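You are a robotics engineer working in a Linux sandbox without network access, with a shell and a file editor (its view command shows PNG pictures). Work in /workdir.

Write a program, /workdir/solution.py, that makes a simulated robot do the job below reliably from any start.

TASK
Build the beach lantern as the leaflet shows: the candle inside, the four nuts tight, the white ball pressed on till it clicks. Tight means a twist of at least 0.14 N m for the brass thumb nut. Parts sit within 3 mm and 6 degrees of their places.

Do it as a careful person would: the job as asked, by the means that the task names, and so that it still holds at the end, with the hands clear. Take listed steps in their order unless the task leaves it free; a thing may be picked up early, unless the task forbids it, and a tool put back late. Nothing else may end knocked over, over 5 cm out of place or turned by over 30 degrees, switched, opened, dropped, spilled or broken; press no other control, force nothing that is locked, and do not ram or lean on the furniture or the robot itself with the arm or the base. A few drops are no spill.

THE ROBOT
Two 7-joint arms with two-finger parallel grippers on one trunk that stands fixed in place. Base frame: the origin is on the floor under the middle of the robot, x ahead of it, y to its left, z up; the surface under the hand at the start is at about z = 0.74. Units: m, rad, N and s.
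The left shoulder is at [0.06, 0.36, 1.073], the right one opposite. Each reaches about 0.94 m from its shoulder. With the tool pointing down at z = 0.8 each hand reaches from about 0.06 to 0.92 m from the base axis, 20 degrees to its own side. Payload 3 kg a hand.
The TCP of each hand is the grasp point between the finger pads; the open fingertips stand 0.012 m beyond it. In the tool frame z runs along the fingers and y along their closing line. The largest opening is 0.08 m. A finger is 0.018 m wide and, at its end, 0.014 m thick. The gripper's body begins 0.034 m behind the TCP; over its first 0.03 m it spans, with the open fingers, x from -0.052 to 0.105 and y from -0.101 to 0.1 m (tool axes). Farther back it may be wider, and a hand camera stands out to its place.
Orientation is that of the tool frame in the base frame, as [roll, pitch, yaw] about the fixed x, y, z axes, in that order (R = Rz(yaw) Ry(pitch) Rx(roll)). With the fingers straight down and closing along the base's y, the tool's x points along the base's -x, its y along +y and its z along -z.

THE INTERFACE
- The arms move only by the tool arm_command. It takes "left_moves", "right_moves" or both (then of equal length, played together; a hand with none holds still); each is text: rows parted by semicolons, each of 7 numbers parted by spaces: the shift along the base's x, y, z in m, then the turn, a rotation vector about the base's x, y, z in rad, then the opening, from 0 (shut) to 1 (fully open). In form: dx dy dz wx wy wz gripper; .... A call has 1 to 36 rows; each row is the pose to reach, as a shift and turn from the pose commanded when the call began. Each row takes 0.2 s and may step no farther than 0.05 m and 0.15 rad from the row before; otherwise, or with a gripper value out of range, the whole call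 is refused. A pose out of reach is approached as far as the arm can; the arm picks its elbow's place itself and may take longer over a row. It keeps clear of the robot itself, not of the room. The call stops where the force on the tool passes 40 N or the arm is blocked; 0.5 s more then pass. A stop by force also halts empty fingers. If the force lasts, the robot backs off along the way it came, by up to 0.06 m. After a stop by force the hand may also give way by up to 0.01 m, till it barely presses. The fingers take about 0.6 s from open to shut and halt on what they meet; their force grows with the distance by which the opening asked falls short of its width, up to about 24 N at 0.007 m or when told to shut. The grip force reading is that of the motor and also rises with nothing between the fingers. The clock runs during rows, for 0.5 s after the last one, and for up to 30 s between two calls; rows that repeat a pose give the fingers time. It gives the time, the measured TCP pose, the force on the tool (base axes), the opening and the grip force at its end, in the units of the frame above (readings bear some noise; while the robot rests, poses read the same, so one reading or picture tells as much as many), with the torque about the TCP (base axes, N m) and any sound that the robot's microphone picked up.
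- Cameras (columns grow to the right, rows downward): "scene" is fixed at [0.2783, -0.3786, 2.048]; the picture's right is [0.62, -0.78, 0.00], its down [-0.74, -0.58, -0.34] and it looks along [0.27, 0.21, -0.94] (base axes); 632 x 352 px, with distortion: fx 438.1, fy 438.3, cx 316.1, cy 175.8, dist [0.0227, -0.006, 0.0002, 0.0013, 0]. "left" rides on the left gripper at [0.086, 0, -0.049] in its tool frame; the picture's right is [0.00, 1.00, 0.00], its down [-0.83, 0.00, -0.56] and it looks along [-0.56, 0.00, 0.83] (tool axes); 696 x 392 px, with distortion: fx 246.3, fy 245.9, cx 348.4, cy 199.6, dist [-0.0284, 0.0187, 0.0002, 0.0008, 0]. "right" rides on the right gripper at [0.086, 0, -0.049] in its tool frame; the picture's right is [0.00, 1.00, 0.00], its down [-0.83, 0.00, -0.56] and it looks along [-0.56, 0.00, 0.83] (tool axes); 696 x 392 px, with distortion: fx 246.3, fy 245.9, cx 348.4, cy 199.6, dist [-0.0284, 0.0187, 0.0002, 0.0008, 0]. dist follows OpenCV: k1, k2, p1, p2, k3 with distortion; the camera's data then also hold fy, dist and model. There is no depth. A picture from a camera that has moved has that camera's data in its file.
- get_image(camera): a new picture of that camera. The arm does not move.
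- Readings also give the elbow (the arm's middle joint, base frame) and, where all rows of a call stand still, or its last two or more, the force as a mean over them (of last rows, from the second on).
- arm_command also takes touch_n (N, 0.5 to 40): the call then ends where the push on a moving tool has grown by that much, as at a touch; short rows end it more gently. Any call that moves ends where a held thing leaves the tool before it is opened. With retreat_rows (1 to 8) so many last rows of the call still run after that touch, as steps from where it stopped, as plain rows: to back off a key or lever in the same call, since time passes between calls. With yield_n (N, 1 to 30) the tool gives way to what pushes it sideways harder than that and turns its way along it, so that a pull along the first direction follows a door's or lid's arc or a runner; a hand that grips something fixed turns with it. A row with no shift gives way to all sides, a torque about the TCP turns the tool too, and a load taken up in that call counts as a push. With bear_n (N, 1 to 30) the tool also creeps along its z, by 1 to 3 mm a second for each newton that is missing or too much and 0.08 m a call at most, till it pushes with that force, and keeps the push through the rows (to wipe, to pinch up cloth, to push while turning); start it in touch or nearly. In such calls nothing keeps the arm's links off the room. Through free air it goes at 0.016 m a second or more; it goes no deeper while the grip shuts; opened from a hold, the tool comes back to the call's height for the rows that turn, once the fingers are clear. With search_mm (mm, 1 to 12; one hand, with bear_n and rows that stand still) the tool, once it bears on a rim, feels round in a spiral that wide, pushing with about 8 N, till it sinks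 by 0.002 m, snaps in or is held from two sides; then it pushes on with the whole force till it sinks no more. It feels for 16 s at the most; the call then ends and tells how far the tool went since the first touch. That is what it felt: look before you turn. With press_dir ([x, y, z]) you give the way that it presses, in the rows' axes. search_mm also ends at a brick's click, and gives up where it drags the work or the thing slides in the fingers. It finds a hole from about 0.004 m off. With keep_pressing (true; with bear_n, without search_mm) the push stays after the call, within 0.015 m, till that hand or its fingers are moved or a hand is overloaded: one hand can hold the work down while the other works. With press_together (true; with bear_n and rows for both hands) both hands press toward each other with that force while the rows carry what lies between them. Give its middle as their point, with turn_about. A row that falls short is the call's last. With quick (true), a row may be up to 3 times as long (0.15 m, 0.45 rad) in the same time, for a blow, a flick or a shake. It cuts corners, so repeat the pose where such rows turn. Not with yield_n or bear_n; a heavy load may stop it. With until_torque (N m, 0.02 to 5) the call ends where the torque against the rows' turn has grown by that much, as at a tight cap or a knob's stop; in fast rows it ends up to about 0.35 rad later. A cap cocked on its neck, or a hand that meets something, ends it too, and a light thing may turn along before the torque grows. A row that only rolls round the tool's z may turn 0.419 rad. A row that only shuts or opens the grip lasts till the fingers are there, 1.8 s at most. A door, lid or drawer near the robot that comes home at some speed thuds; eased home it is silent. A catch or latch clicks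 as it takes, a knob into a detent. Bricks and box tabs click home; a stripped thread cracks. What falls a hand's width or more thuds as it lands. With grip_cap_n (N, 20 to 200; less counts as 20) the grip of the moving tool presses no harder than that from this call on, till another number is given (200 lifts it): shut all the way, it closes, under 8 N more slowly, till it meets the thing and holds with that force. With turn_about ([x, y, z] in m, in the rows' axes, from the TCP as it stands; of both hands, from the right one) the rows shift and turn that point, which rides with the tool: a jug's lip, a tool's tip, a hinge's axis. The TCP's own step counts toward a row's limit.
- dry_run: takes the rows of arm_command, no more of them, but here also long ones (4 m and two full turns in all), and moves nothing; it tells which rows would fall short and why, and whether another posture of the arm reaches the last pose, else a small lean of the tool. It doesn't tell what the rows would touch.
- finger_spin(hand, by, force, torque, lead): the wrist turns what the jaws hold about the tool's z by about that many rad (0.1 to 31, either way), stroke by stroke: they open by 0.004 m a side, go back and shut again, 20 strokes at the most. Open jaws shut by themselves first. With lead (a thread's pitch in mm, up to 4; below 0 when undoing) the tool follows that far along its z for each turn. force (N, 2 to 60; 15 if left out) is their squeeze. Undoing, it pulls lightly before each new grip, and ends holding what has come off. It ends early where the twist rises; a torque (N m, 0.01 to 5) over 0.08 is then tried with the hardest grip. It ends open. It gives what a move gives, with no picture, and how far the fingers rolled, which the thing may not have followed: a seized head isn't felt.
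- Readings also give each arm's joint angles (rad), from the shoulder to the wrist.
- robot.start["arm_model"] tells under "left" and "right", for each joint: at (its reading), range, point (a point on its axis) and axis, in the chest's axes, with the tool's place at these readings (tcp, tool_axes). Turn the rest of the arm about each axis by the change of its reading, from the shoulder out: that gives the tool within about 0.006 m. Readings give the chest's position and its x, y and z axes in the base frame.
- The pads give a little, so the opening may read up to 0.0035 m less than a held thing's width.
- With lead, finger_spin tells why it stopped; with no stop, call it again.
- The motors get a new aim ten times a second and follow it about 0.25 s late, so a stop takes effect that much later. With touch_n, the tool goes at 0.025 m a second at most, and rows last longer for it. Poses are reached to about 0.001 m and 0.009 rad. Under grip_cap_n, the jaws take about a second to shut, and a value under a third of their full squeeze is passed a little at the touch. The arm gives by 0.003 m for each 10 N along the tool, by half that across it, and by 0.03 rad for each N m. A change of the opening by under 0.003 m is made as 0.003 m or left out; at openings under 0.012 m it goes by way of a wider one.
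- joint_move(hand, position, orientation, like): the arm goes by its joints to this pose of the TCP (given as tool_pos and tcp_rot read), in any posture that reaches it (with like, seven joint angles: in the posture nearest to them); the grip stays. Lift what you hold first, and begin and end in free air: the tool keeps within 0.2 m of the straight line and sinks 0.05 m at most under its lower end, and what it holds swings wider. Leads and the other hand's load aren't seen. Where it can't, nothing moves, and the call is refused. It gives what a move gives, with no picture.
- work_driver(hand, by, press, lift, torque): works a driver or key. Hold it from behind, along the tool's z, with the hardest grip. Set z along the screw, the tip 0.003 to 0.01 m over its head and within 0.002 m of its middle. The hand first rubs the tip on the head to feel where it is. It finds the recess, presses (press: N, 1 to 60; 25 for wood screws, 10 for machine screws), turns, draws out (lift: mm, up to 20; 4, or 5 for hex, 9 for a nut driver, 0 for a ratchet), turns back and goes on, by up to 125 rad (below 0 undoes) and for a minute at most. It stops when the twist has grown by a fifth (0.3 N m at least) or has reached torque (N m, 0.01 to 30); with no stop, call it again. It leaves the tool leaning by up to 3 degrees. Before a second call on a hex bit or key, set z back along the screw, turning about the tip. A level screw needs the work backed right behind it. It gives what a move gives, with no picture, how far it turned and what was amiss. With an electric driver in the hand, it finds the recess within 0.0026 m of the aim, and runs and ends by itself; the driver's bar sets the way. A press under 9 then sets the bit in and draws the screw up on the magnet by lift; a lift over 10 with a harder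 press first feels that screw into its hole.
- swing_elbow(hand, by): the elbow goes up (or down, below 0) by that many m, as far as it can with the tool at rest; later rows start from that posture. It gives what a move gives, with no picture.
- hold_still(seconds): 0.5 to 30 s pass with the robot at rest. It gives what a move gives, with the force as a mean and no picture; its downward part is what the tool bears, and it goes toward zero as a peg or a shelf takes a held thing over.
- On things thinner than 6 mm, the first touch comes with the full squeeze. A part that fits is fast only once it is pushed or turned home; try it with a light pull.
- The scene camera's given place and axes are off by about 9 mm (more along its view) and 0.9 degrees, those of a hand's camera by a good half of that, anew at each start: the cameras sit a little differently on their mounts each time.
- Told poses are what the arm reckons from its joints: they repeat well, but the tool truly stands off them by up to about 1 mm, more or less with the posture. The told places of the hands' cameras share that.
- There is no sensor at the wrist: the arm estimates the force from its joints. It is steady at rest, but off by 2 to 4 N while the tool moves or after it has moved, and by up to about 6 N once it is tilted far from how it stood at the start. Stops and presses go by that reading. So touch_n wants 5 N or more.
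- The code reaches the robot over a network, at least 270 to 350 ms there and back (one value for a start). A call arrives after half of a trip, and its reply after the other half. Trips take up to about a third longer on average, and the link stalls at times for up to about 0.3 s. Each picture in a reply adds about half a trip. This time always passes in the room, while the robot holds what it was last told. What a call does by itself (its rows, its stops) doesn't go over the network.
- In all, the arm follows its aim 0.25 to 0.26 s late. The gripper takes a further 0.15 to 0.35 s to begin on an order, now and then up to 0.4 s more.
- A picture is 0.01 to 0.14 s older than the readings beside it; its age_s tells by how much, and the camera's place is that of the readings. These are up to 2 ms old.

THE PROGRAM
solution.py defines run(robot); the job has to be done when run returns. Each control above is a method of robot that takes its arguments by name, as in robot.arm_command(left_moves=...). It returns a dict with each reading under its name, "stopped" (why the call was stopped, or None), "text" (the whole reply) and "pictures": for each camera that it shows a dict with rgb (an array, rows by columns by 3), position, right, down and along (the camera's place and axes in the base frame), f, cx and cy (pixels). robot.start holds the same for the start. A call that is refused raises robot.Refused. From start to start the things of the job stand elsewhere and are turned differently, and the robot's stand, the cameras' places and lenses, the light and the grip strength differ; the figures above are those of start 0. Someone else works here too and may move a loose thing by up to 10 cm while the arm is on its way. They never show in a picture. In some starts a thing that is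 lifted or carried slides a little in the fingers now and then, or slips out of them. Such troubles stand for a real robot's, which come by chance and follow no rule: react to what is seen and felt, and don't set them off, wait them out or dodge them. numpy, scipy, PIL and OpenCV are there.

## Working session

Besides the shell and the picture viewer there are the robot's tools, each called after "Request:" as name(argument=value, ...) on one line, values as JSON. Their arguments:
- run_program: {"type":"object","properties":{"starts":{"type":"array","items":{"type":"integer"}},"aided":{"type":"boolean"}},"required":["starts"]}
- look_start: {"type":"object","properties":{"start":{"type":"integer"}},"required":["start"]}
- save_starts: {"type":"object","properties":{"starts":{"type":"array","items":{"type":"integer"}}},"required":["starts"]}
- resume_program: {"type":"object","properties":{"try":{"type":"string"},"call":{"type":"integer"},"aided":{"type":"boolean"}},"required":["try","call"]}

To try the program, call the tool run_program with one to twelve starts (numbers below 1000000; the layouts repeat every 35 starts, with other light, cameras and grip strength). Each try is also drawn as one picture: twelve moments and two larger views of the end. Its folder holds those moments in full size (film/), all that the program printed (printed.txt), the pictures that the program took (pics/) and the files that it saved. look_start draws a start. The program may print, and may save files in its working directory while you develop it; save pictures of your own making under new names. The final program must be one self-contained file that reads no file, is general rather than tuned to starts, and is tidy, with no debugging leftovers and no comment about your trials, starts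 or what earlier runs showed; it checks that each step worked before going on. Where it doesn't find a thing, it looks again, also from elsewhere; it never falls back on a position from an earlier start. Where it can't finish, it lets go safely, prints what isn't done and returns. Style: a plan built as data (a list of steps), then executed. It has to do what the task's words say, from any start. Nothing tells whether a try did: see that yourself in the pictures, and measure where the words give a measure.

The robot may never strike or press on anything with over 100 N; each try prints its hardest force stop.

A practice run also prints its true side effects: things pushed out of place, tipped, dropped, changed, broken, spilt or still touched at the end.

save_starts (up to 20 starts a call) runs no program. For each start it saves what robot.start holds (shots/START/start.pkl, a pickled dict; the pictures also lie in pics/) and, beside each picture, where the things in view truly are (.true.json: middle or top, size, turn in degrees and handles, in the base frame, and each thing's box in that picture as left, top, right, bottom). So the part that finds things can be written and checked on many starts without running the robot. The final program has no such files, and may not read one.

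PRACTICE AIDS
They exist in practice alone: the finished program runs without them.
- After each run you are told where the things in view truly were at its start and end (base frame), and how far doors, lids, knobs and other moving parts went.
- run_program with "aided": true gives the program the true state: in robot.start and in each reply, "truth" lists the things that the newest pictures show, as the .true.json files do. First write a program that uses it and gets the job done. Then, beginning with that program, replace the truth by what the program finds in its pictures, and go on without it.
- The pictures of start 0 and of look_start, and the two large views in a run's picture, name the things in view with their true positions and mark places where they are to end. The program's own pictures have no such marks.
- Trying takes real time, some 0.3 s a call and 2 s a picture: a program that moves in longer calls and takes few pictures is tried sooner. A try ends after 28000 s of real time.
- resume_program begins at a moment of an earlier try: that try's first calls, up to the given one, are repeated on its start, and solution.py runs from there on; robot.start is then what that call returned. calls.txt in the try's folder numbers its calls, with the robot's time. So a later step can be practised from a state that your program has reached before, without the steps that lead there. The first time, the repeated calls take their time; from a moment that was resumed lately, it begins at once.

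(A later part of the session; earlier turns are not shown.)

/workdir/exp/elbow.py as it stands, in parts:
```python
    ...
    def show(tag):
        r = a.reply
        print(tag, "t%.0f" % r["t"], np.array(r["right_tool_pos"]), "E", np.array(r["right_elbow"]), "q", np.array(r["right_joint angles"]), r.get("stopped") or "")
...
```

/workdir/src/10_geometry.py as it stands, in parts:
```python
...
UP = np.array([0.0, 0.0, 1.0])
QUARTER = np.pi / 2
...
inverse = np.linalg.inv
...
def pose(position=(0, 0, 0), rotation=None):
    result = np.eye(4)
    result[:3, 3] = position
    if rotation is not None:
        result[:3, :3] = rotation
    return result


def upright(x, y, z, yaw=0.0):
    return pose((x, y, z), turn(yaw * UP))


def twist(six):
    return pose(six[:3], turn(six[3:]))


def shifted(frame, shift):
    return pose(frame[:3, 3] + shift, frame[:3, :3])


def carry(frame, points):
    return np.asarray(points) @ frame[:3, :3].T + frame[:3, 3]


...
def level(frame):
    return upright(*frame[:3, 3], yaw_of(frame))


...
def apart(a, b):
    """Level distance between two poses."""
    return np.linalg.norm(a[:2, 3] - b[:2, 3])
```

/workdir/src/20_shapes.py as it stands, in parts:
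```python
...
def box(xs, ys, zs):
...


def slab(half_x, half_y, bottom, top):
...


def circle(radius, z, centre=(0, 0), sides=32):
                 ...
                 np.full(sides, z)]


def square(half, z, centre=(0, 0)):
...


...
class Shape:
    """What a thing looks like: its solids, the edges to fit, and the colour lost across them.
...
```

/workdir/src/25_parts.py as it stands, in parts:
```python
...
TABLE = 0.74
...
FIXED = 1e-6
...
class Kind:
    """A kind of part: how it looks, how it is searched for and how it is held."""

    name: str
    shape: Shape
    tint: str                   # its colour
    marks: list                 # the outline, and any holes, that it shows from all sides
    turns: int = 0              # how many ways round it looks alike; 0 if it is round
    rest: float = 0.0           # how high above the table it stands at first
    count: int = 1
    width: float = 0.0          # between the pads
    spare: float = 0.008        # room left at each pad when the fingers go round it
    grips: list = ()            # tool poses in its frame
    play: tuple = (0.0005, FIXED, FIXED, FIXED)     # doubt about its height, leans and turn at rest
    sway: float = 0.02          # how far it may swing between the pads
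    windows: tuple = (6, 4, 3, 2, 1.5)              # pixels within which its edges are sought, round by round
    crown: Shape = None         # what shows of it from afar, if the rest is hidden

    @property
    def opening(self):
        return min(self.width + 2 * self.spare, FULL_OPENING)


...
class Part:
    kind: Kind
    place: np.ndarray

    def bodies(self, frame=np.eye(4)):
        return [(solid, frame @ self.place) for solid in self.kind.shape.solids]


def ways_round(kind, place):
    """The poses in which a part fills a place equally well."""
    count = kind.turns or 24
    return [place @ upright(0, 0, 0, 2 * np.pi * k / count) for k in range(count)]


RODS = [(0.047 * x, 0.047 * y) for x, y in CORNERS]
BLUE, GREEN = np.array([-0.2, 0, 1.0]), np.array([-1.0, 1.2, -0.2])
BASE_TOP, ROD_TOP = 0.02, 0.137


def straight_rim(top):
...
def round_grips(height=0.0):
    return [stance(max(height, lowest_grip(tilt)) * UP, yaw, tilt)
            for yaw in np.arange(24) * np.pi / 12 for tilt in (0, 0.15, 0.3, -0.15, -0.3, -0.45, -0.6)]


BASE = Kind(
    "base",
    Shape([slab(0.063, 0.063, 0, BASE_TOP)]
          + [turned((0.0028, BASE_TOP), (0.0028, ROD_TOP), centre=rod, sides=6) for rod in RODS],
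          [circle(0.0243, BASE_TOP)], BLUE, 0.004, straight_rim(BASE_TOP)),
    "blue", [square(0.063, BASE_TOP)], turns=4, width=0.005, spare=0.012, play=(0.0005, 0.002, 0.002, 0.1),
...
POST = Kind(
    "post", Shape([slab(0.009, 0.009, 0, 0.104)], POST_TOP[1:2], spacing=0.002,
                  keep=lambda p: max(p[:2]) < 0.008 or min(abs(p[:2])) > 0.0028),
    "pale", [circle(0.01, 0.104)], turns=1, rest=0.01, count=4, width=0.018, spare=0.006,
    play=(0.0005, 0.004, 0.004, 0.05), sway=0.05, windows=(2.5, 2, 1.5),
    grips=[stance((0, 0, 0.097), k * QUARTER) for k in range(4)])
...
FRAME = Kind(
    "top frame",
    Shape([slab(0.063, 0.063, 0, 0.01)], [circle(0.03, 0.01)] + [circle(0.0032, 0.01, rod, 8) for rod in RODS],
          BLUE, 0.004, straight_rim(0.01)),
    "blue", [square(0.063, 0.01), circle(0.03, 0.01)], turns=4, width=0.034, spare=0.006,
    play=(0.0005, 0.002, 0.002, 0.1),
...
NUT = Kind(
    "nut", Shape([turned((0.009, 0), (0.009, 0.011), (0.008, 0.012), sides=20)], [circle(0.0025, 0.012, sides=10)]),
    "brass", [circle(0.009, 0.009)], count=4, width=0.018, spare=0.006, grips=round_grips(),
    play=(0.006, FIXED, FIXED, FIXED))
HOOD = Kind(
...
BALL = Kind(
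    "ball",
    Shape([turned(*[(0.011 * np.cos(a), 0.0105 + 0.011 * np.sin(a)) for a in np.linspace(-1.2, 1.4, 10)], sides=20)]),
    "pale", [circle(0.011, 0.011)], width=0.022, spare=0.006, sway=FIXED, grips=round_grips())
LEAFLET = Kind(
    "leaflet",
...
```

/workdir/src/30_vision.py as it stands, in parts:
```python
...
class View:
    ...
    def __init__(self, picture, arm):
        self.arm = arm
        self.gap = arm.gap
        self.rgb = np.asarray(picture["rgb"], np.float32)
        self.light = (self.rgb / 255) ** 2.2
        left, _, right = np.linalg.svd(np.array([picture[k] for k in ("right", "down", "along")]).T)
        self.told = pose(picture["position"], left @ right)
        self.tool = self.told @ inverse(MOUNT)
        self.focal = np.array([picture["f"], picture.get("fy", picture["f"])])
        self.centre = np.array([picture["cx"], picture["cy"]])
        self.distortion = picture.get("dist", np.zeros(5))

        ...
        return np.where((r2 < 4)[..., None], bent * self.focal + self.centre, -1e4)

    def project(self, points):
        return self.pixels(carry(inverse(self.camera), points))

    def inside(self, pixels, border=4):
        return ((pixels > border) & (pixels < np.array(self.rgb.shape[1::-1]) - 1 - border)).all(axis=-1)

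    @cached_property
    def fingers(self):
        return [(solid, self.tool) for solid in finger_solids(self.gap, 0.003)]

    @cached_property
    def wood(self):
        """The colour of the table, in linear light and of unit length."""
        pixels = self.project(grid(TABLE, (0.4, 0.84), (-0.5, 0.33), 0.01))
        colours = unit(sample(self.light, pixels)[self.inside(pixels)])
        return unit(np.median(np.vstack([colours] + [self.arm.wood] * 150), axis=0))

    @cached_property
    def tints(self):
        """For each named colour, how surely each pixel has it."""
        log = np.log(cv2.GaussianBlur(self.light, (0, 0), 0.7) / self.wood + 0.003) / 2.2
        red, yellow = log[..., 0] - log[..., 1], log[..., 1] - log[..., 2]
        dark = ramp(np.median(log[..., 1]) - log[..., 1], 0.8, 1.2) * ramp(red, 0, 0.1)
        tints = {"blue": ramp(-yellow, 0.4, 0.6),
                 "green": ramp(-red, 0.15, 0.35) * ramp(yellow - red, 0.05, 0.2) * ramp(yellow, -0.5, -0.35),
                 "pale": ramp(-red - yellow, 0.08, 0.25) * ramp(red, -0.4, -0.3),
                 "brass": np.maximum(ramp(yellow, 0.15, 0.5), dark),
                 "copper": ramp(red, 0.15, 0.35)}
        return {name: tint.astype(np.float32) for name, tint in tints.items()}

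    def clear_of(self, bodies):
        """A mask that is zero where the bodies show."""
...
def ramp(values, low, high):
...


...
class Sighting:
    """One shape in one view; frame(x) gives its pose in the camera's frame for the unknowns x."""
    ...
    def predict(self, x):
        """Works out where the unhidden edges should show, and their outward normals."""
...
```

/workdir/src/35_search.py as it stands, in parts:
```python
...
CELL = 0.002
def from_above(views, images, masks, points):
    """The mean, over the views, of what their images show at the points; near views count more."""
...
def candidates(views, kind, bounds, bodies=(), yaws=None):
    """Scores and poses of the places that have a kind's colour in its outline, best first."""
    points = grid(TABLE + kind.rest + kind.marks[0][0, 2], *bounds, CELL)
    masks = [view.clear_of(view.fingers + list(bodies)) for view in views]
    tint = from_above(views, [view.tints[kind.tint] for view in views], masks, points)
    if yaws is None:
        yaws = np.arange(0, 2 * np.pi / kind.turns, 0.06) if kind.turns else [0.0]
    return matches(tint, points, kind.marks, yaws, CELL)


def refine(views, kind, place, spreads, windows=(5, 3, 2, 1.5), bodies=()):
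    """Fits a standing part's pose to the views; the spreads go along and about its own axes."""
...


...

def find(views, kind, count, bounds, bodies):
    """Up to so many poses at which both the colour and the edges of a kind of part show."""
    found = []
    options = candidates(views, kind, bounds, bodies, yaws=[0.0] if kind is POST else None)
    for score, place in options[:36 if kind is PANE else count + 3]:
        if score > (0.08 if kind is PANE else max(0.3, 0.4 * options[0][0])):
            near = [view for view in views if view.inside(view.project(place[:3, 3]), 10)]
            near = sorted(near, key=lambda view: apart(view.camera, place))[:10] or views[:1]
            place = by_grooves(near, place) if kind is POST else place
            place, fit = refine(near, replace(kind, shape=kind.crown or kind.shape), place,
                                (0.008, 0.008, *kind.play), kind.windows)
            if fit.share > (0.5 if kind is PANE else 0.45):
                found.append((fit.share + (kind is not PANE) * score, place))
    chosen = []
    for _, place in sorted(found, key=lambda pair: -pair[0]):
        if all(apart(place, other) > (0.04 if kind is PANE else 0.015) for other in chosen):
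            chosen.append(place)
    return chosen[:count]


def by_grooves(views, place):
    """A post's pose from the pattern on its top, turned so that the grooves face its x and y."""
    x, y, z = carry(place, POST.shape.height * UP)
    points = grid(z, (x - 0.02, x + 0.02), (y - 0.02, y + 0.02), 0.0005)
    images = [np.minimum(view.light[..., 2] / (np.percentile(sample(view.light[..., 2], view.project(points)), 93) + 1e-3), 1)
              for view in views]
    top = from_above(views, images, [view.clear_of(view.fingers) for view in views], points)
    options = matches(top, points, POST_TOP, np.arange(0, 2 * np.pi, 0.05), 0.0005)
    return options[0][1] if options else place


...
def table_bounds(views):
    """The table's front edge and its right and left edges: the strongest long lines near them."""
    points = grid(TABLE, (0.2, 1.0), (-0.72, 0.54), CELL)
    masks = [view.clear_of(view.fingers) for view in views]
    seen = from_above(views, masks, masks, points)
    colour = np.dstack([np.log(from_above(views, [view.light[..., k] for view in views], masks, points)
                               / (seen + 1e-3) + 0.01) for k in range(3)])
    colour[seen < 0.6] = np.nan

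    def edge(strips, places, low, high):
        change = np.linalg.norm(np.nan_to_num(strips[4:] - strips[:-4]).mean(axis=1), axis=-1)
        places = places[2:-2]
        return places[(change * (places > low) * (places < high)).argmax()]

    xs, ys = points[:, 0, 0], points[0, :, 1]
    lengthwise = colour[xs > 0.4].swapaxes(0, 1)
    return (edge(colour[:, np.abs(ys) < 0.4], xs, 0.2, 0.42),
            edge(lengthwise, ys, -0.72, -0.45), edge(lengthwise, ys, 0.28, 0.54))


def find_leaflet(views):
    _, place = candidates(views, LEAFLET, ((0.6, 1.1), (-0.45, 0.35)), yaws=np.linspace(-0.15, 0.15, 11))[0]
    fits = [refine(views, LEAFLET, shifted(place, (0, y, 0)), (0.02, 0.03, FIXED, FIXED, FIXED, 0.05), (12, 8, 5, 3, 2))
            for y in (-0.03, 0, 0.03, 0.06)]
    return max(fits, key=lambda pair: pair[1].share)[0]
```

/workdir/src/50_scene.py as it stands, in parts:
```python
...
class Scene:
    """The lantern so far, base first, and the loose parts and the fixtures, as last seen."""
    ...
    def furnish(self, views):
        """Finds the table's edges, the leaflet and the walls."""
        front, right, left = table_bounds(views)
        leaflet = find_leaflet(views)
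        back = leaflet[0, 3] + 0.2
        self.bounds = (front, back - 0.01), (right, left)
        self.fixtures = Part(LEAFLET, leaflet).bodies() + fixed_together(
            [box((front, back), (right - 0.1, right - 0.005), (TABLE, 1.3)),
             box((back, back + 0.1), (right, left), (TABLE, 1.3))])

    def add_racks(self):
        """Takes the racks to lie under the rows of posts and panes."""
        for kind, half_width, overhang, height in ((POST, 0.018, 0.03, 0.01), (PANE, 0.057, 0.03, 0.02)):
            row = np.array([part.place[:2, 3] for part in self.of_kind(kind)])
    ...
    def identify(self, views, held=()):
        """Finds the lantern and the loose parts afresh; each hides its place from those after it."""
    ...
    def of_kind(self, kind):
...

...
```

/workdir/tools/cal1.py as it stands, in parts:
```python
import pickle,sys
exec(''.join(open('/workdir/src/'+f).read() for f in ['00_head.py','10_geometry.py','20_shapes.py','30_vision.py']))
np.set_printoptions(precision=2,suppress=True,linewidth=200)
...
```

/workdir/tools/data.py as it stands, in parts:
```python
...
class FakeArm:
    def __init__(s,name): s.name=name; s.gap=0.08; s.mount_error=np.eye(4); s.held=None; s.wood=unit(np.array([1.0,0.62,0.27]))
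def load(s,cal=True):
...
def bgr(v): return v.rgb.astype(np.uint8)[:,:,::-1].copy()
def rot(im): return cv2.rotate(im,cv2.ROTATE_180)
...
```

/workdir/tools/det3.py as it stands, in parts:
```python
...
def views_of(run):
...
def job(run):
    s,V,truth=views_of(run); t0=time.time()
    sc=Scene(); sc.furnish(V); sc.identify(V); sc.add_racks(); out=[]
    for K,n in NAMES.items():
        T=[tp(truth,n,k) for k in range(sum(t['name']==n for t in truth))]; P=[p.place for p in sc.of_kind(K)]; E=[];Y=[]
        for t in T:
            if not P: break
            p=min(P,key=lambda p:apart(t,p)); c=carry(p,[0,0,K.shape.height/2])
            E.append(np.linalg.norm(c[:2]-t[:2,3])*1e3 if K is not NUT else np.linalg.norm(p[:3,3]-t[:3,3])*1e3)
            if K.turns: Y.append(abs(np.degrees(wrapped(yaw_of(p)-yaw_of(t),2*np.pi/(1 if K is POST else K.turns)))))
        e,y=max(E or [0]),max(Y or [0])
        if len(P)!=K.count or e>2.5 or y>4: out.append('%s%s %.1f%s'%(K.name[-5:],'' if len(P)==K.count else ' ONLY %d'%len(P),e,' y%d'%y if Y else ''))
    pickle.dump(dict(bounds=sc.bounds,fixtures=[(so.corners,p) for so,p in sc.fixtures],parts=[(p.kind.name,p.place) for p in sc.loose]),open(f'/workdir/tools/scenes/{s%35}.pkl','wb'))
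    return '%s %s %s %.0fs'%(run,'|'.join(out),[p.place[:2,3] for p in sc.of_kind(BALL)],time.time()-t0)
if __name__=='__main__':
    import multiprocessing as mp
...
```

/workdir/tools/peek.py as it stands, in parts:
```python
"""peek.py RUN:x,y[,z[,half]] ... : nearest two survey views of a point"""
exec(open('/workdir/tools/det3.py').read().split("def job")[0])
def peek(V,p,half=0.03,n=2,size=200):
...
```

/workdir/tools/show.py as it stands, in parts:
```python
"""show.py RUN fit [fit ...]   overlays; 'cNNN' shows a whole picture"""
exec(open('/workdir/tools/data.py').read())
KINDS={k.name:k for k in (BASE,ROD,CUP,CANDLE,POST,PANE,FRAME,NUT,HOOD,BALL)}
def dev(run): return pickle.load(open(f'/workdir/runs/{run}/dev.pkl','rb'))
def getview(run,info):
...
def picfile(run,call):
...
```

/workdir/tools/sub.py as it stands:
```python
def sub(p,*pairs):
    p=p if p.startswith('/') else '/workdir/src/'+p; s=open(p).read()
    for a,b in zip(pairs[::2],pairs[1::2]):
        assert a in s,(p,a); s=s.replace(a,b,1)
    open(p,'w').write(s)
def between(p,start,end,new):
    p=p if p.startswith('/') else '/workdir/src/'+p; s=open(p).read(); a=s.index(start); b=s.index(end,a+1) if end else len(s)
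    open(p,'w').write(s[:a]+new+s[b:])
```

View /workdir/view/a.png

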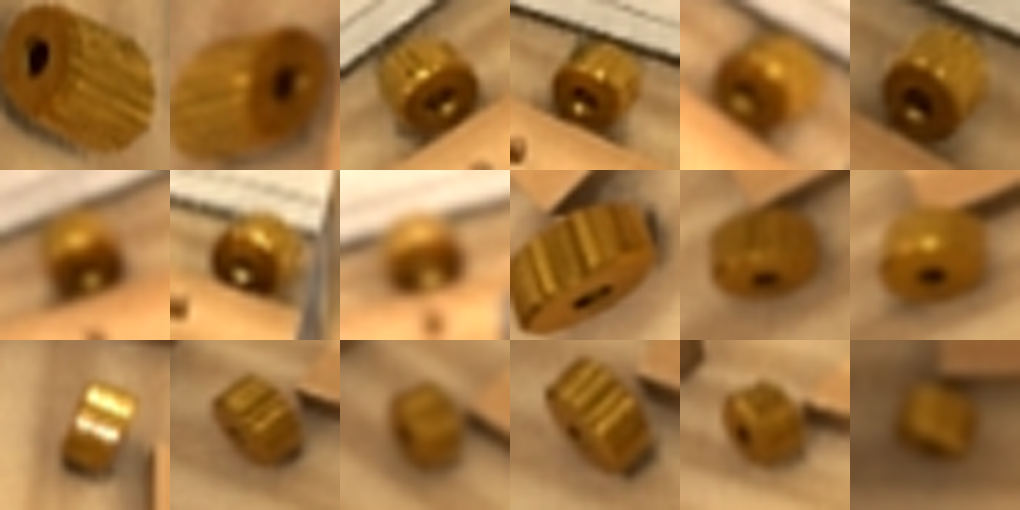

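```bash
cd /workdir && grep -n "STEP 12\|RAISED" runs/011_start4/log.txt | head -4 | cut -c1-100; awk '/STEP 12/{f=1} f' runs/011_start4/log.txt | head -34 | cut -c1-130; echo; awk '/STEP 12/{f=1} f' runs/011_start30/log.txt | head -13 | cut -c1-130
```

```text
118:[237 528] STEP 12 lay the top frame on
169:[293 631] RAISED Trouble("the top frame won't go in")
172:[314 674] STEP 12 lay the top frame on
221:[362 761] RAISED Trouble("the top frame won't go in")
[237 528] STEP 12 lay the top frame on
[240 537] f83 top frame 802.1,-258.1,739.8 y1.1 d1.9 sh 0.73 126
[242 541] f84 top frame 802,-258.4,739.7 y0.9 d0.3 sh 0.58 211
[247 552] f85 held top frame d 0.7,0,0 0.3,-0.1,-0.1 sh 0.88 99 gap 0.0336
[247 552] f86 lantern 438.6,40.3 y116.8 d -0.1,-0.4 sh 0.76 197
[247 552] f87 guide 439,40.2 y116.7 d 0.4,-0.1 sh 0.85 17
[249 554] f88 held top frame d 0.1,0,0 0,0,-0.1 sh 0.88 98 gap 0.0336
[249 554] f89 lantern 438.2,40.9 y116.9 d -0.4,0.6 sh 0.76 198
[249 554] f90 guide 438.5,41 y117.0 d 0.3,0.1 sh 0.77 10
[251 559] seated 397.1,21,873.7 left to go -0.4,-0.4 rot 0,0,0 
[252 562] R   396.5,20.9,890.8 F -0.2,-2.5,2.4 gap 0.0336 TOUCH 
[255 566] f91 held top frame d 0,-0.4,0.2 0,-0.2,-0.2 sh 0.93 104 gap 0.0336
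[255 566] f92 lantern 438.4,41 y116.9 d 0.2,0.2 sh 0.76 193
[255 566] f93 guide 438.9,40.9 y116.9 d 0.5,-0.1 sh 0.81 13
[257 567] f94 held top frame d -0.1,0,0.1 0,0,0 sh 0.90 101 gap 0.0336
[257 567] f95 lantern 438.3,40.9 y116.9 d -0.1,-0.1 sh 0.81 207
[257 567] f96 guide 438.6,41 y116.9 d 0.2,0.1 sh 0.67 8
[259 572] seated 396.9,20.7,874.3 left to go -0.2,0.3 rot 0,0,0 
[260 575] R   396,20.5,890.9 F -1.1,-0.3,0.6 gap 0.0336 TOUCH 
[263 579] f97 held top frame d 0,0,0 0.1,-0.1,0.1 sh 0.88 99 gap 0.0334
[263 579] f98 lantern 438.3,40.4 y116.9 d -0.1,-0.5 sh 0.77 206
[263 579] f99 guide 438.4,40.6 y116.9 d 0.1,0.2 sh 0.94 17
[265 581] f100 held top frame d 0,0,0 0,0,0 sh 0.89 100 gap 0.0334
[265 581] f101 lantern 438.1,41.1 y117.0 d -0.2,0.7 sh 0.79 201
[265 581] f102 guide 437.5,41.7 y117.1 d -0.6,0.6 sh 1.00 2
[267 586] seated 396.2,20.6,874 left to go 0.1,0.5 rot 0,0,0 (0.001, 0)
[268 589] R   395.4,20.2,890.9 F -0.1,0.6,0.2 gap 0.0336 TOUCH 
[271 593] f103 held top frame d 0,0,0 0.1,-0.1,0 sh 0.86 95 gap 0.0334
[271 593] f104 lantern 438.9,40.9 y116.7 d 0.8,-0.3 sh 0.77 201
[271 593] f105 guide 439,41.1 y116.8 d 0.1,0.2 sh 0.69 9
[273 595] f106 held top frame d 0,0,0 0,0,0 sh 0.89 98 gap 0.0334
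[273 595] f107 lantern 438.6,40.9 y116.7 d -0.2,0 sh 0.81 206
[273 595] f108 guide 438.7,40.9 y116.7 d 0.1,0 sh 0.62 8
[275 600] seated 396.6,21.3,874 left to go 0,-0.6 rot 0,0,0 (-0.001, 0)

[237 528] STEP 12 lay the top frame on
[240 540] f83 top frame 788,-236.5,739.8 y-0.1 d0.7 sh 0.75 130
[242 543] f84 top frame 787.9,-236.4,739.8 y-0.2 d0.1 sh 0.68 244
[247 554] f85 held top frame d 0,-0.3,2.6 -0.5,0,-0.3 sh 0.76 109 gap 0.0333
[247 554] f86 lantern 441.5,-30.4 y132.8 d -1.5,0 sh 0.81 346
[247 554] f87 guide 441.3,-30.2 y132.7 d -0.2,0.2 sh 0.86 38
[249 556] f88 held top frame d 0.1,0,-0.2 -0.1,0,-0.1 sh 0.78 111 gap 0.0333
[249 556] f89 lantern 441.3,-30.6 y132.8 d -0.2,-0.2 sh 0.80 345
[249 556] f90 guide 441.2,-30.3 y132.7 d -0.1,0.2 sh 0.86 38
[251 562] seated 407.4,-61.8,876.8 left to go 0,-0.4 rot 0,0,0 
[253 567] R  {'touch_n': 10} 409.4,-61.3,876.5 F -2.3,-0.2,2.8 gap 0.0333 TOUCH 
[256 571] STEP 13 screw nut 1 tight
[259 582] f91 nut 774.9,322.3,743.3 y-0.0 d3.6 sh 0.82 31
```

```bash
cd /workdir && python3 tools/show.py 011_start4 86 c251 c274 c250 && python3 - <<'EOF'
import cv2
exec(open('/workdir/tools/show.py').read().split("if __name__")[0])
run='011_start4'
a=rot(cv2.imread(picfile(run,247))); b=rot(cv2.imread(picfile(run,251)))
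cv2.imwrite('/workdir/view/a.png',cv2.resize(np.vstack([a[:300,100:600],b[:300,100:600]]),None,fx=2,fy=2,interpolation=cv2.INTER_CUBIC))
EOF
```

```text
Traceback (most recent call last):
  File "/workdir/tools/show.py", line 25, in <module>
    if a[0]=='c': ims.append(rot(cv2.imread(picfile(run,int(a[1:])))))
                                            ~~~~~~~^^^^^^^^^^^^^^^^
  File "/workdir/tools/show.py", line 11, in picfile
    return files[calls.index(call)-len(calls)]
                 ~~~~~~~~~~~^^^^^^
ValueError: 274 is not in list
```

```bash
cd /workdir && python3 - <<'EOF'
import cv2
exec(open('/workdir/tools/show.py').read().split("if __name__")[0])
run='011_start4'
a=rot(cv2.imread(picfile(run,247))); b=rot(cv2.imread(picfile(run,251)))
cv2.imwrite('/workdir/view/a.png',cv2.resize(np.vstack([a[:260,120:620],b[:260,120:620]]),None,fx=2,fy=2,interpolation=cv2.INTER_CUBIC))
D=dev(run)
for k in (88,89):
    f=D['fits'][k]; print(f[0], f[4] if k==88 else [(n,p[:3,3]) for n,p in f[2] if n in('rod','post')])
print(getview(run,D['fits'][88][1][0]).tool)
EOF
```

```text
held [[ 0.893 -0.45   0.001  0.438]
 [ 0.45   0.893 -0.005  0.04 ]
 [ 0.001  0.005  1.     0.947]
 [ 0.     0.     0.     1.   ]]
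group [('rod', array([0.375, 0.062, 0.74 ])), ('rod', array([ 0.418, -0.022,  0.74 ])), ('rod', array([0.501, 0.02 , 0.74 ])), ('rod', array([0.459, 0.104, 0.74 ])), ('post', array([0.375, 0.062, 0.756])), ('post', array([ 0.418, -0.022,  0.756])), ('post', array([0.501, 0.02 , 0.756])), ('post', array([0.459, 0.104, 0.756]))]
[[ 0.448 -0.894 -0.005  0.397]
 [-0.894 -0.448  0.002  0.02 ]
 [-0.004  0.003 -1.     0.961]
 [ 0.     0.     0.     1.   ]]
```

View /workdir/view/a.png

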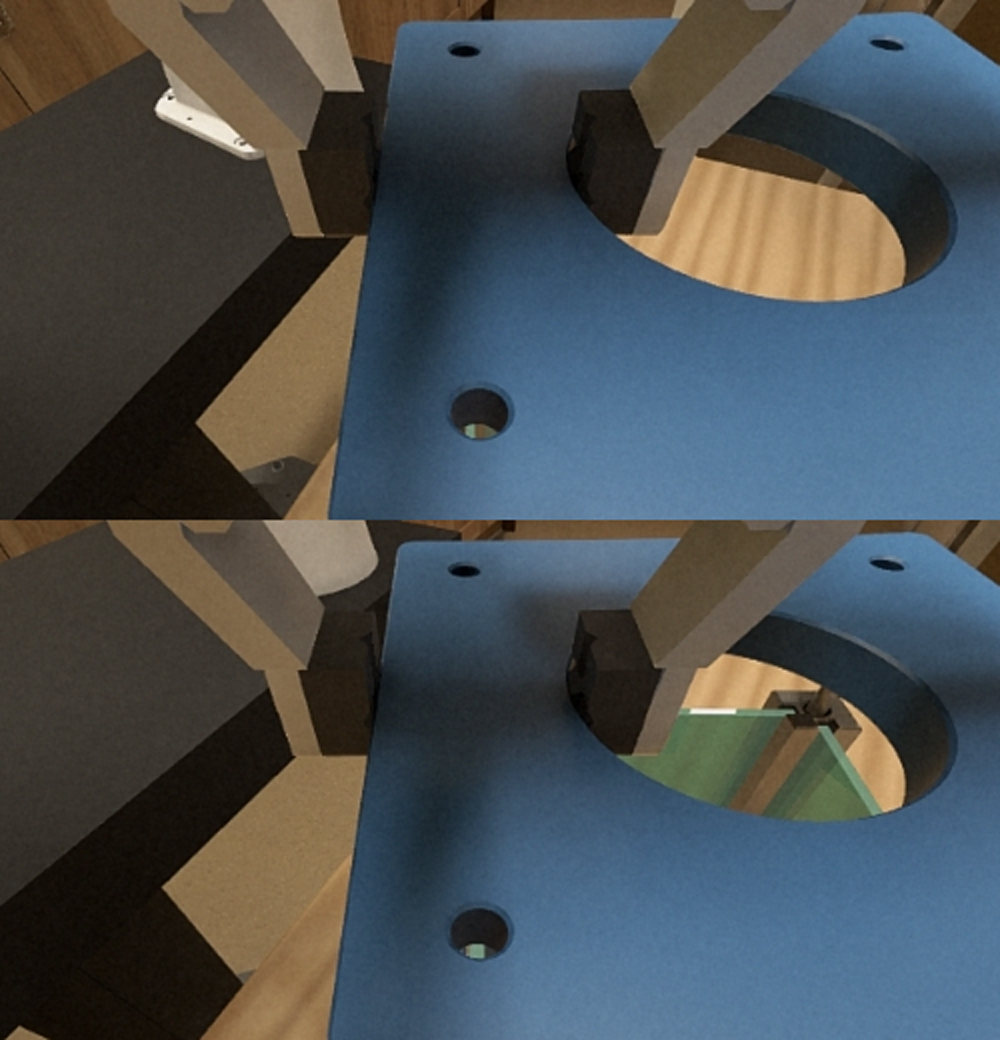

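```bash
cd /workdir && python3 - <<'EOF'
exec(open('/workdir/tools/show.py').read().split("if __name__")[0])
run='011_start4'; D=dev(run)
how,infos,parts,around,_=D['fits'][89]; v=getview(run,infos[-1]); P=[Part(KINDS[n],p) for n,p in parts]; A=P+[Part(KINDS[n],p) for n,p in around]
px=np.vstack([Sighting(v,q.kind.shape,lambda x:inverse(v.camera)@q.place,[b for o in A if o is not q and o.kind is not BASE for b in o.bodies()]).predict(None) for q in P])
p2=Sighting(v,FRAME.shape,lambda x:inverse(v.camera)@D['fits'][88][4]).predict(None)
im=cv2.resize(np.clip(bgr(v)*1.3,0,255).astype('u1'),None,fx=3,fy=3,interpolation=cv2.INTER_CUBIC)
for Q,c in((px,(255,0,255)),(p2,(0,255,255))):
    for p in Q: cv2.circle(im,tuple((((p+0.5)*3-0.5)*4).round().astype(int)),5,c,-1,cv2.LINE_AA,2)
cv2.imwrite('/workdir/view/a.png',rot(im)[:,750:2088])
EOF
grep "lantern \|guide" runs/011_start4/log.txt | sed -n 25,44p | cut -c1-80
```

```text
[174 387] f54 lantern 439.3,40.8 y114.6 d -0.1,1.4 sh 0.81 735
[174 387] f55 guide 397.2,20.7 y114.8 d 0.6,-0.6 sh 0.95 255
[176 390] f57 lantern 439.5,41 y114.5 d 0.1,0.2 sh 0.79 714
[176 390] f58 guide 397.3,20.9 y114.7 d 0.6,-0.6 sh 0.90 241
[192 428] f62 lantern 440,39.3 y114.6 d 0.5,-1.7 sh 0.77 660
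[192 428] f63 guide 459.3,-3.7 y-155.3 d -0.3,-0.2 sh 0.83 223
[194 431] f65 lantern 439.7,39.3 y114.7 d -0.3,0 sh 0.75 639
[194 431] f66 guide 458.9,-3.7 y-155.1 d -0.4,-0.3 sh 0.82 218
[210 469] f70 lantern 439.7,40.5 y114.8 d 0,1.2 sh 0.73 574
[210 469] f71 guide 481.7,60.4 y-65.8 d -0.7,0.2 sh 0.88 238
[212 472] f73 lantern 439.9,40 y114.6 d 0.2,-0.5 sh 0.76 591
[212 472] f74 guide 482,60.3 y-65.7 d -0.7,0.7 sh 0.89 243
[228 508] f78 lantern 438.7,40.6 y114.8 d -1.1,0.6 sh 0.76 550
[228 508] f79 guide 419.1,83.4 y25.1 d 0.1,0.2 sh 0.82 218
[230 510] f81 lantern 438.7,40.7 y114.6 d -0.1,0.1 sh 0.80 578
[230 510] f82 guide 419.1,83.6 y25.0 d 0,0.2 sh 0.87 232
[247 552] f86 lantern 438.6,40.3 y116.8 d -0.1,-0.4 sh 0.76 197
[247 552] f87 guide 439,40.2 y116.7 d 0.4,-0.1 sh 0.85 17
[249 554] f89 lantern 438.2,40.9 y116.9 d -0.4,0.6 sh 0.76 198
[249 554] f90 guide 438.5,41 y117.0 d 0.3,0.1 sh 0.77 10
```

View /workdir/view/a.png

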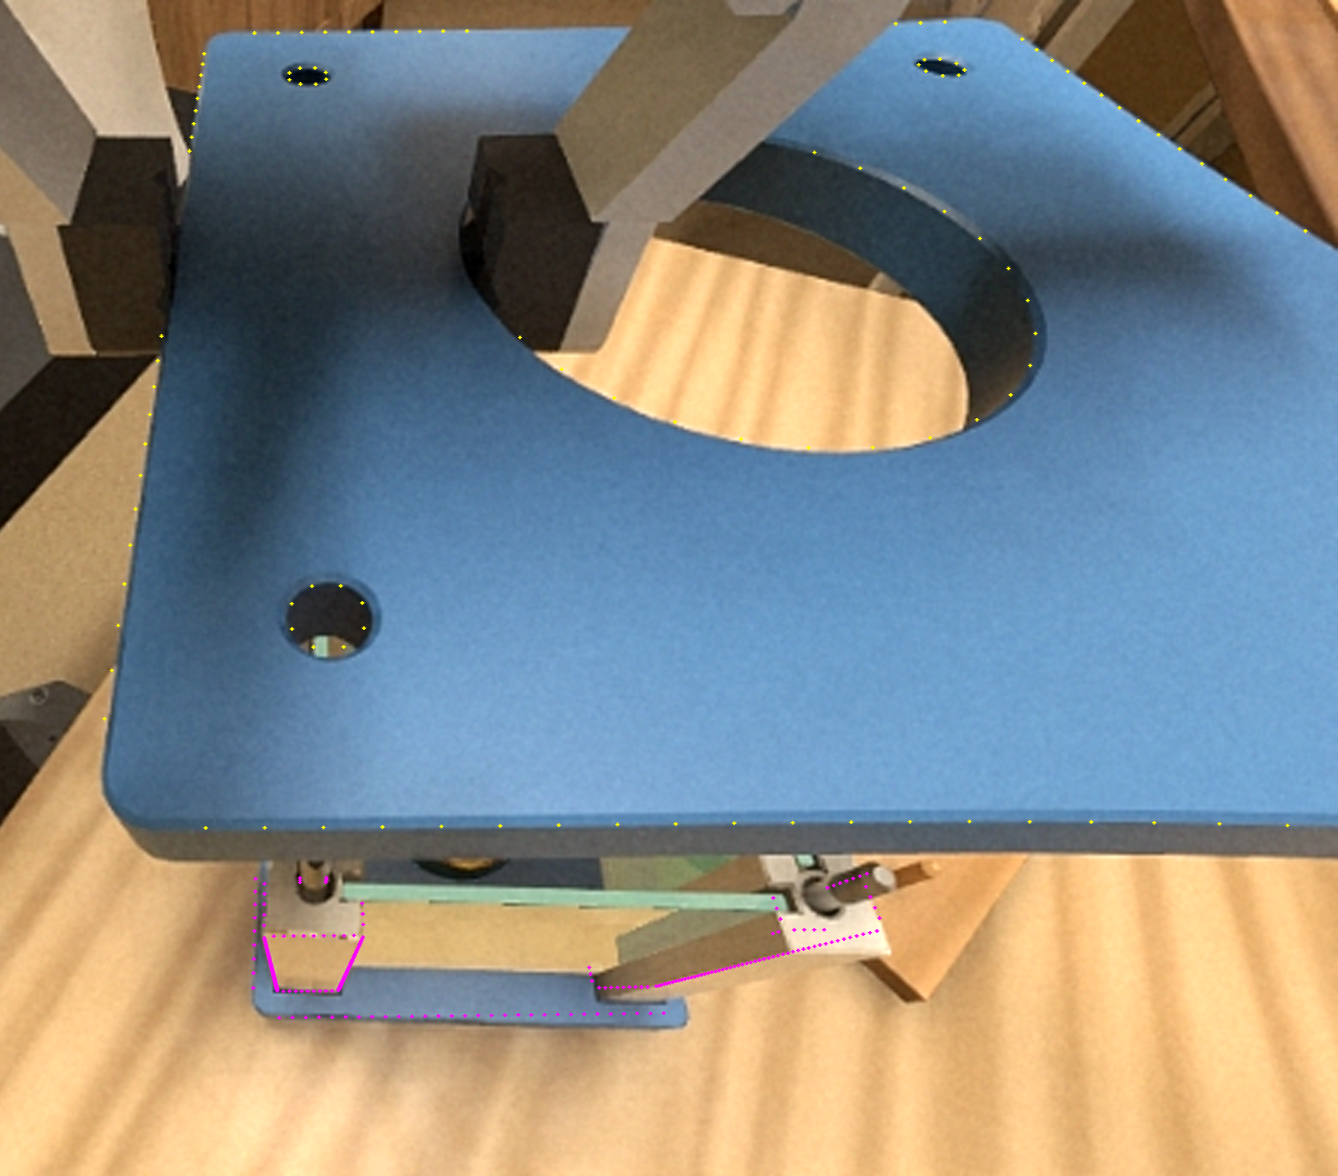

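```bash
cd /workdir && cp -r src /tmp/src_011 && python3 - <<'EOF'
exec(open('tools/sub.py').read())
# ---- parts
sub('25_parts.py','''    crown: Shape = None         # what shows of it from afar, if the rest is hidden
''','''    crown: Shape = None         # what shows of it from afar, if the rest is hidden
    tips: float = 0.0           # from how much lean it falls back onto its foot, if it can be stood up
''','''    place: np.ndarray

    def bodies''','''    place: np.ndarray

    @property
    def stands(self):
        return self.place[2, 2] > 0.975

    @property
    def settled(self):
        """Its pose, less any slight lean."""
        return level(self.place) if self.stands else self.place

    @property
    def middle(self):
        return carry(self.place, self.kind.shape.height / 2 * UP)

    def bodies''',
'''RODS = [''','''def resting(kind, place):
    """The pose, raised or lowered till the part touches the table."""
    return shifted(place, (TABLE - carry(place, kind.shape.wire)[:, 2].min()) * UP)


RODS = [''',
'''for tilt in (0, 0.15, 0.3, -0.15, -0.3, -0.45, -0.6)]''','''for tilt in TILTS]''',
'''BASE_TOP, ROD_TOP = 0.02, 0.137
''','''BASE_TOP, ROD_TOP = 0.02, 0.137
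TILTS = (0, 0.15, 0.3, -0.15, -0.3, -0.45, -0.6, -0.7)
''',
'''    play=(0.006, FIXED, FIXED, FIXED))''','''    play=(0.006, FIXED, FIXED, FIXED), tips=0.85)''',
'''LEAFLET = Kind(''','''STRIP = Kind(
    "strip", Shape([slab(0.018, 0.085, 0, 0.008)], spacing=0.004, keep=lambda p: p[2] > 0.007),
    "beech", [square(1, 0.008) * (0.018, 0.085, 1)], turns=2)
LEAFLET = Kind(''')
# ---- vision
sub('30_vision.py','''        self.gap = arm.gap
''','''        self.gap = arm.gap
        self.held = arm.held and replace(arm.held)
''','''    @cached_property
    def wood(self):''','''    @cached_property
    def hand(self):
        """The fingers and what they hold."""
        return self.fingers + (self.held.bodies(self.tool) if self.held else [])

    @cached_property
    def wood(self):''',
'''                 "copper": ramp(red, 0.15, 0.35)}''','''                 "copper": ramp(red, 0.15, 0.35),
                 "beech": ramp(red, 0, 0.06) * ramp(-red, -0.2, -0.12)}''')
sub('35_search.py','view.clear_of(view.fingers + list(bodies))','view.clear_of(view.hand + list(bodies))',
'[view.clear_of(view.fingers) for view in views], points)','[view.clear_of(view.hand) for view in views], points)',
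'masks = [view.clear_of(view.fingers) for view in views]','masks = [view.clear_of(view.hand) for view in views]',
'''                                (0.008, 0.008, *kind.play), kind.windows)
''','''                                (0.008, 0.008, *kind.play), kind.windows, hiding)
            if kind.tips and fit.share < 0.75:
                place, fit = max([(place, fit), refine_toppled(near, kind, place, hiding)],
                                 key=lambda pair: pair[1].share + 0.1 * Part(kind, pair[0]).stands)
''','''            place = by_grooves(near, place) if kind is POST else place
''','''            hiding = [(solid, at) for solid, at in bodies if apart(at, place) < 0.15]
            place = by_grooves(near, place) if kind is POST else place
''',
'''def find(views''','''def refine_toppled(views, kind, place, bodies):
    """The best fit of a round part that leans on something or lies on its side about there."""
    middle = pose(kind.shape.height / 2 * UP)
    starts = [resting(kind, upright(*place[:3, 3], yaw) @ twist((0, 0, 0, 0, lean, 0)) @ inverse(middle))
              for lean in (0.55, QUARTER) for yaw in np.arange(12) * np.pi / 6]
    return max((refine(views, kind, start, (0.004, 0.004, 0.004, 0.1, 0.1, FIXED), kind.windows, bodies)
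                for start in starts), key=lambda pair: pair[1].share)


def find(views''')
between('35_search.py','def find_leaflet',None,'''def find_leaflet(views):
    """The leaflet's pose: its edges tell how far off it stands, and its white foot how far aside."""
    _, place = candidates(views, LEAFLET, ((0.6, 1.1), (-0.45, 0.35)), yaws=np.linspace(-0.15, 0.15, 11))[0]
    masks = [view.clear_of(view.hand) for view in views]
    ys = np.arange(-0.4, 0.4, CELL)
    for _ in range(2):
        place, _ = refine(views, LEAFLET, place, (0.02, 0.003, FIXED, FIXED, FIXED, 0.05), (12, 8, 5, 3, 2))
        foot = carry(place, np.c_[np.full(len(ys), 0.002), ys, np.full(len(ys), 0.003)])[None]
        white = from_above(views, [view.tints["pale"] for view in views], masks, foot)[0]
        place = place @ pose((0, ys[ndimage.uniform_filter1d(white, int(0.418 / CELL)).argmax()], 0))
    return place


def find_strip(views, leaflet):
    """The pose of the low wooden strip in front of the leaflet, or None."""
    x, y = leaflet[:2, 3]
    for _, place in candidates(views, STRIP, ((0.6, x), (y - 0.15, y + 0.15)), Part(LEAFLET, leaflet).bodies(),
                               np.linspace(-0.5, 0.5, 21))[:1]:
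        place, fit = refine(views, STRIP, place, (0.005, 0.005, FIXED, FIXED, FIXED, 0.05))
        return place if fit.share > 0.6 else None
''')
sub('50_scene.py','''             box((back, back + 0.1), (right, left), (TABLE, 1.3))])
''','''             box((back, back + 0.1), (right, left), (TABLE, 1.3))])
        strip = find_strip(views, leaflet)
        if strip is not None:
            self.fixtures += Part(STRIP, strip).bodies()
''')
sub('/workdir/tools/data.py',"s.held=None;","s.held=None;")
sub('/workdir/tools/det3.py',"        e,y=max(E or [0]),max(Y or [0])\n","""        e,y=max(E or [0]),max(Y or [0])
        if K is NUT:
            e=max(min(np.linalg.norm(p.middle-t['centre']) for p in sc.of_kind(K)) for t in truth if t['name']==n)*1e3
            out+=['tilt %.0f at %s'%(np.degrees(np.arccos(p.place[2,2])),p.middle) for p in sc.of_kind(K) if not p.stands]
""","[p.place[:2,3] for p in sc.of_kind(BALL)]","'ball %s leaf %s fx %d'%([p.place[:2,3] for p in sc.of_kind(BALL)],sc.fixtures[0][1][:2,3],len(sc.fixtures))")
EOF
OMP_NUM_THREADS=1 python3 tools/det3.py 0 1 3 4 7 9 10 11 13 16 19 21 22 25 27 30 32 $(cd runs; ls -d 015_* 016_* | grep -v start29) | sed 's/array//'
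```

```text
0  ball [([ 0.783, -0.413])] leaf [ 0.846 -0.102] fx 6 15s
1  ball [([ 0.748, -0.1  ])] leaf [ 0.896 -0.15 ] fx 6 14s
3  ball [([ 0.883, -0.456])] leaf [ 0.895 -0.049] fx 6 16s
4 post 1.3 y6 ball [([ 0.569, -0.166])] leaf [ 0.896 -0.051] fx 6 15s
7 pane 2.6 y0 ball [([ 0.534, -0.351])] leaf [ 0.892 -0.011] fx 6 15s
9  ball [([ 0.84 , -0.377])] leaf [ 0.937 -0.026] fx 6 16s
10  ball [([ 0.639, -0.027])] leaf [ 0.844 -0.047] fx 6 15s
11  ball [([ 0.796, -0.359])] leaf [ 0.845 -0.047] fx 6 14s
13 post 0.9 y4 ball [([ 0.601, -0.112])] leaf [ 0.887 -0.03 ] fx 6 17s
16  ball [([ 0.698, -0.186])] leaf [ 0.94  -0.033] fx 6 14s
19  ball [([ 0.611, -0.267])] leaf [ 0.881 -0.045] fx 6 15s
21  ball [([ 0.617, -0.319])] leaf [ 0.845 -0.05 ] fx 6 15s
22  ball [([ 0.564, -0.182])] leaf [ 0.893 -0.071] fx 6 14s
25  ball [([ 0.528, -0.12 ])] leaf [ 0.847 -0.049] fx 6 15s
27  ball [([ 0.893, -0.411])] leaf [ 0.883 -0.059] fx 6 15s
30  ball [([ 0.675, -0.407])] leaf [ 0.886 -0.052] fx 6 15s
32  ball [([ 0.813, -0.041])] leaf [ 0.947 -0.098] fx 6 21s
015_start12 pane 2.7 y0|tilt 31 at [ 0.732 -0.157  0.75 ] ball [([ 0.853, -0.371])] leaf [ 0.885 -0.02 ] fx 6 21s
015_start14  ball [([ 0.502, -0.348])] leaf [ 0.839 -0.07 ] fx 6 16s
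015_start15  ball [([ 0.667, -0.442])] leaf [ 0.827 -0.105] fx 6 16s
015_start17  ball [([ 0.736, -0.402])] leaf [ 0.845 -0.099] fx 6 16s
015_start18 tilt 30 at [ 0.727 -0.312  0.75 ] ball [([ 0.566, -0.113])] leaf [ 0.896 -0.079] fx 6 18s
015_start2  ball [([ 0.642, -0.333])] leaf [ 0.882 -0.056] fx 6 15s
015_start5  ball [([ 0.642, -0.346])] leaf [ 0.889 -0.03 ] fx 6 17s
015_start6  ball [([ 0.749, -0.111])] leaf [ 0.93  -0.029] fx 6 19s
015_start8  ball [([ 0.553, -0.199])] leaf [ 0.887 -0.121] fx 6 15s
016_start20  ball [([ 0.666, -0.449])] leaf [ 0.844 -0.1  ] fx 6 15s
016_start23 tilt 33 at [ 0.78  -0.242  0.75 ] ball [([ 0.623, -0.398])] leaf [ 0.827 -0.072] fx 6 17s
016_start24  ball [([ 0.544, -0.426])] leaf [ 0.846 -0.15 ] fx 6 15s
016_start26  ball [([ 0.695, -0.551])] leaf [ 0.846 -0.102] fx 6 18s
016_start28  ball [([ 0.902, -0.395])] leaf [ 0.897 -0.148] fx 6 16s
016_start31 tilt 88 at [0.742 0.061 0.749] ball [([ 0.439, -0.118])] leaf [ 0.835 -0.06 ] fx 6 17s
016_start33  ball [([ 0.785, -0.399])] leaf [ 0.839 -0.071] fx 6 15s
016_start34  ball [([ 0.483, -0.25 ])] leaf [ 0.845 -0.049] fx 6 16s
```

```bash
cd /workdir && cat > tools/dbg.py <<'EOF'
exec(open('/workdir/tools/det3.py').read().split("def job")[0])
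def job(run):
    s,V,truth=views_of(run); sc=Scene(); sc.furnish(V); sc.identify(V); out=str(s)
    for part in sc.of_kind(NUT):
        place=upright(*part.middle[:2],TABLE)
        near=[v for v in V if v.inside(v.project(place[:3,3]),10)]; near=sorted(near,key=lambda v:apart(v.camera,place))[:10]
        hid=[b for b in sc.bodies(without=part) if apart(b[1],place)<0.15 and b[0] is not FRAME.shape.solids[0]]
        p,f=refine(near,NUT,place,(0.008,0.008,*NUT.play),NUT.windows,hid); q,g=refine_toppled(near,NUT,p,hid)
        out+=' | %s z%.0f %.2f/%.2f t%.0f z%.0f'%(place[:2,3],(p[2,3]-TABLE)*1e3,f.share,g.share,np.degrees(np.arccos(q[2,2])),(carry(q,NUT.shape.wire)[:,2].min()-TABLE)*1e3)
    return out
import multiprocessing as mp
for r in mp.Pool(2).imap(job,sys.argv[1:]): print(r,flush=True)
EOF
OMP_NUM_THREADS=1 python3 tools/dbg.py 015_start5 016_start31 015_start12 016_start24 0 7 9 30
```

```text
5 | [ 0.767 -0.143] z-0 0.87/0.87 t10 z-2 | [ 0.522 -0.084] z0 0.78/0.78 t10 z-1 | [ 0.86  -0.035] z-1 0.60/0.72 t91 z-0 | [ 0.613 -0.124] z1 0.76/0.78 t7 z-0
31 | [ 0.579 -0.285] z-0 0.80/0.79 t13 z-2 | [ 0.761 -0.342] z0 0.81/0.77 t103 z-4 | [0.467 0.033] z-0 0.85/0.82 t9 z-1 | [0.742 0.061] z3 0.59/0.69 t31 z-1
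12 | [ 0.732 -0.157] z2 0.54/0.73 t30 z1 | [ 0.902 -0.303] z1 0.86/0.84 t100 z-3 | [0.551 0.119] z1 0.73/0.71 t11 z-1 | [0.528 0.048] z0 0.72/0.72 t8 z-1
24 | [ 0.531 -0.305] z0 0.97/0.93 t11 z-1 | [ 0.578 -0.303] z0 0.91/0.86 t16 z-2 | [ 0.808 -0.17 ] z1 0.91/0.85 t9 z-0 | [0.685 0.22 ] z2 0.86/0.82 t8 z0
0 | [ 0.809 -0.028] z1 0.83/0.74 t18 z-1 | [ 0.811 -0.148] z1 0.79/0.75 t16 z-2 | [0.605 0.257] z1 0.76/0.72 t11 z-1 | [ 0.883 -0.343] z0 0.76/0.73 t108 z-4
7 | [ 0.75  -0.201] z0 0.91/0.86 t10 z-1 | [0.707 0.072] z-0 0.81/0.79 t15 z-2 | [ 0.829 -0.09 ] z8 0.87/0.81 t10 z7 | [ 0.555 -0.06 ] z0 0.74/0.70 t9 z-1
9 | [ 0.678 -0.205] z0 0.81/0.77 t10 z-1 | [0.658 0.129] z1 0.79/0.77 t13 z-1 | [ 0.867 -0.125] z3 0.53/0.77 t13 z7 | [ 0.591 -0.023] z0 0.74/0.70 t12 z-0
30 | [ 0.594 -0.199] z0 0.90/0.86 t11 z-1 | [0.774 0.319] z1 0.83/0.84 t86 z-4 | [ 0.837 -0.354] z0 0.84/0.83 t79 z-4 | [0.546 0.039] z1 0.78/0.77 t8 z-0
```

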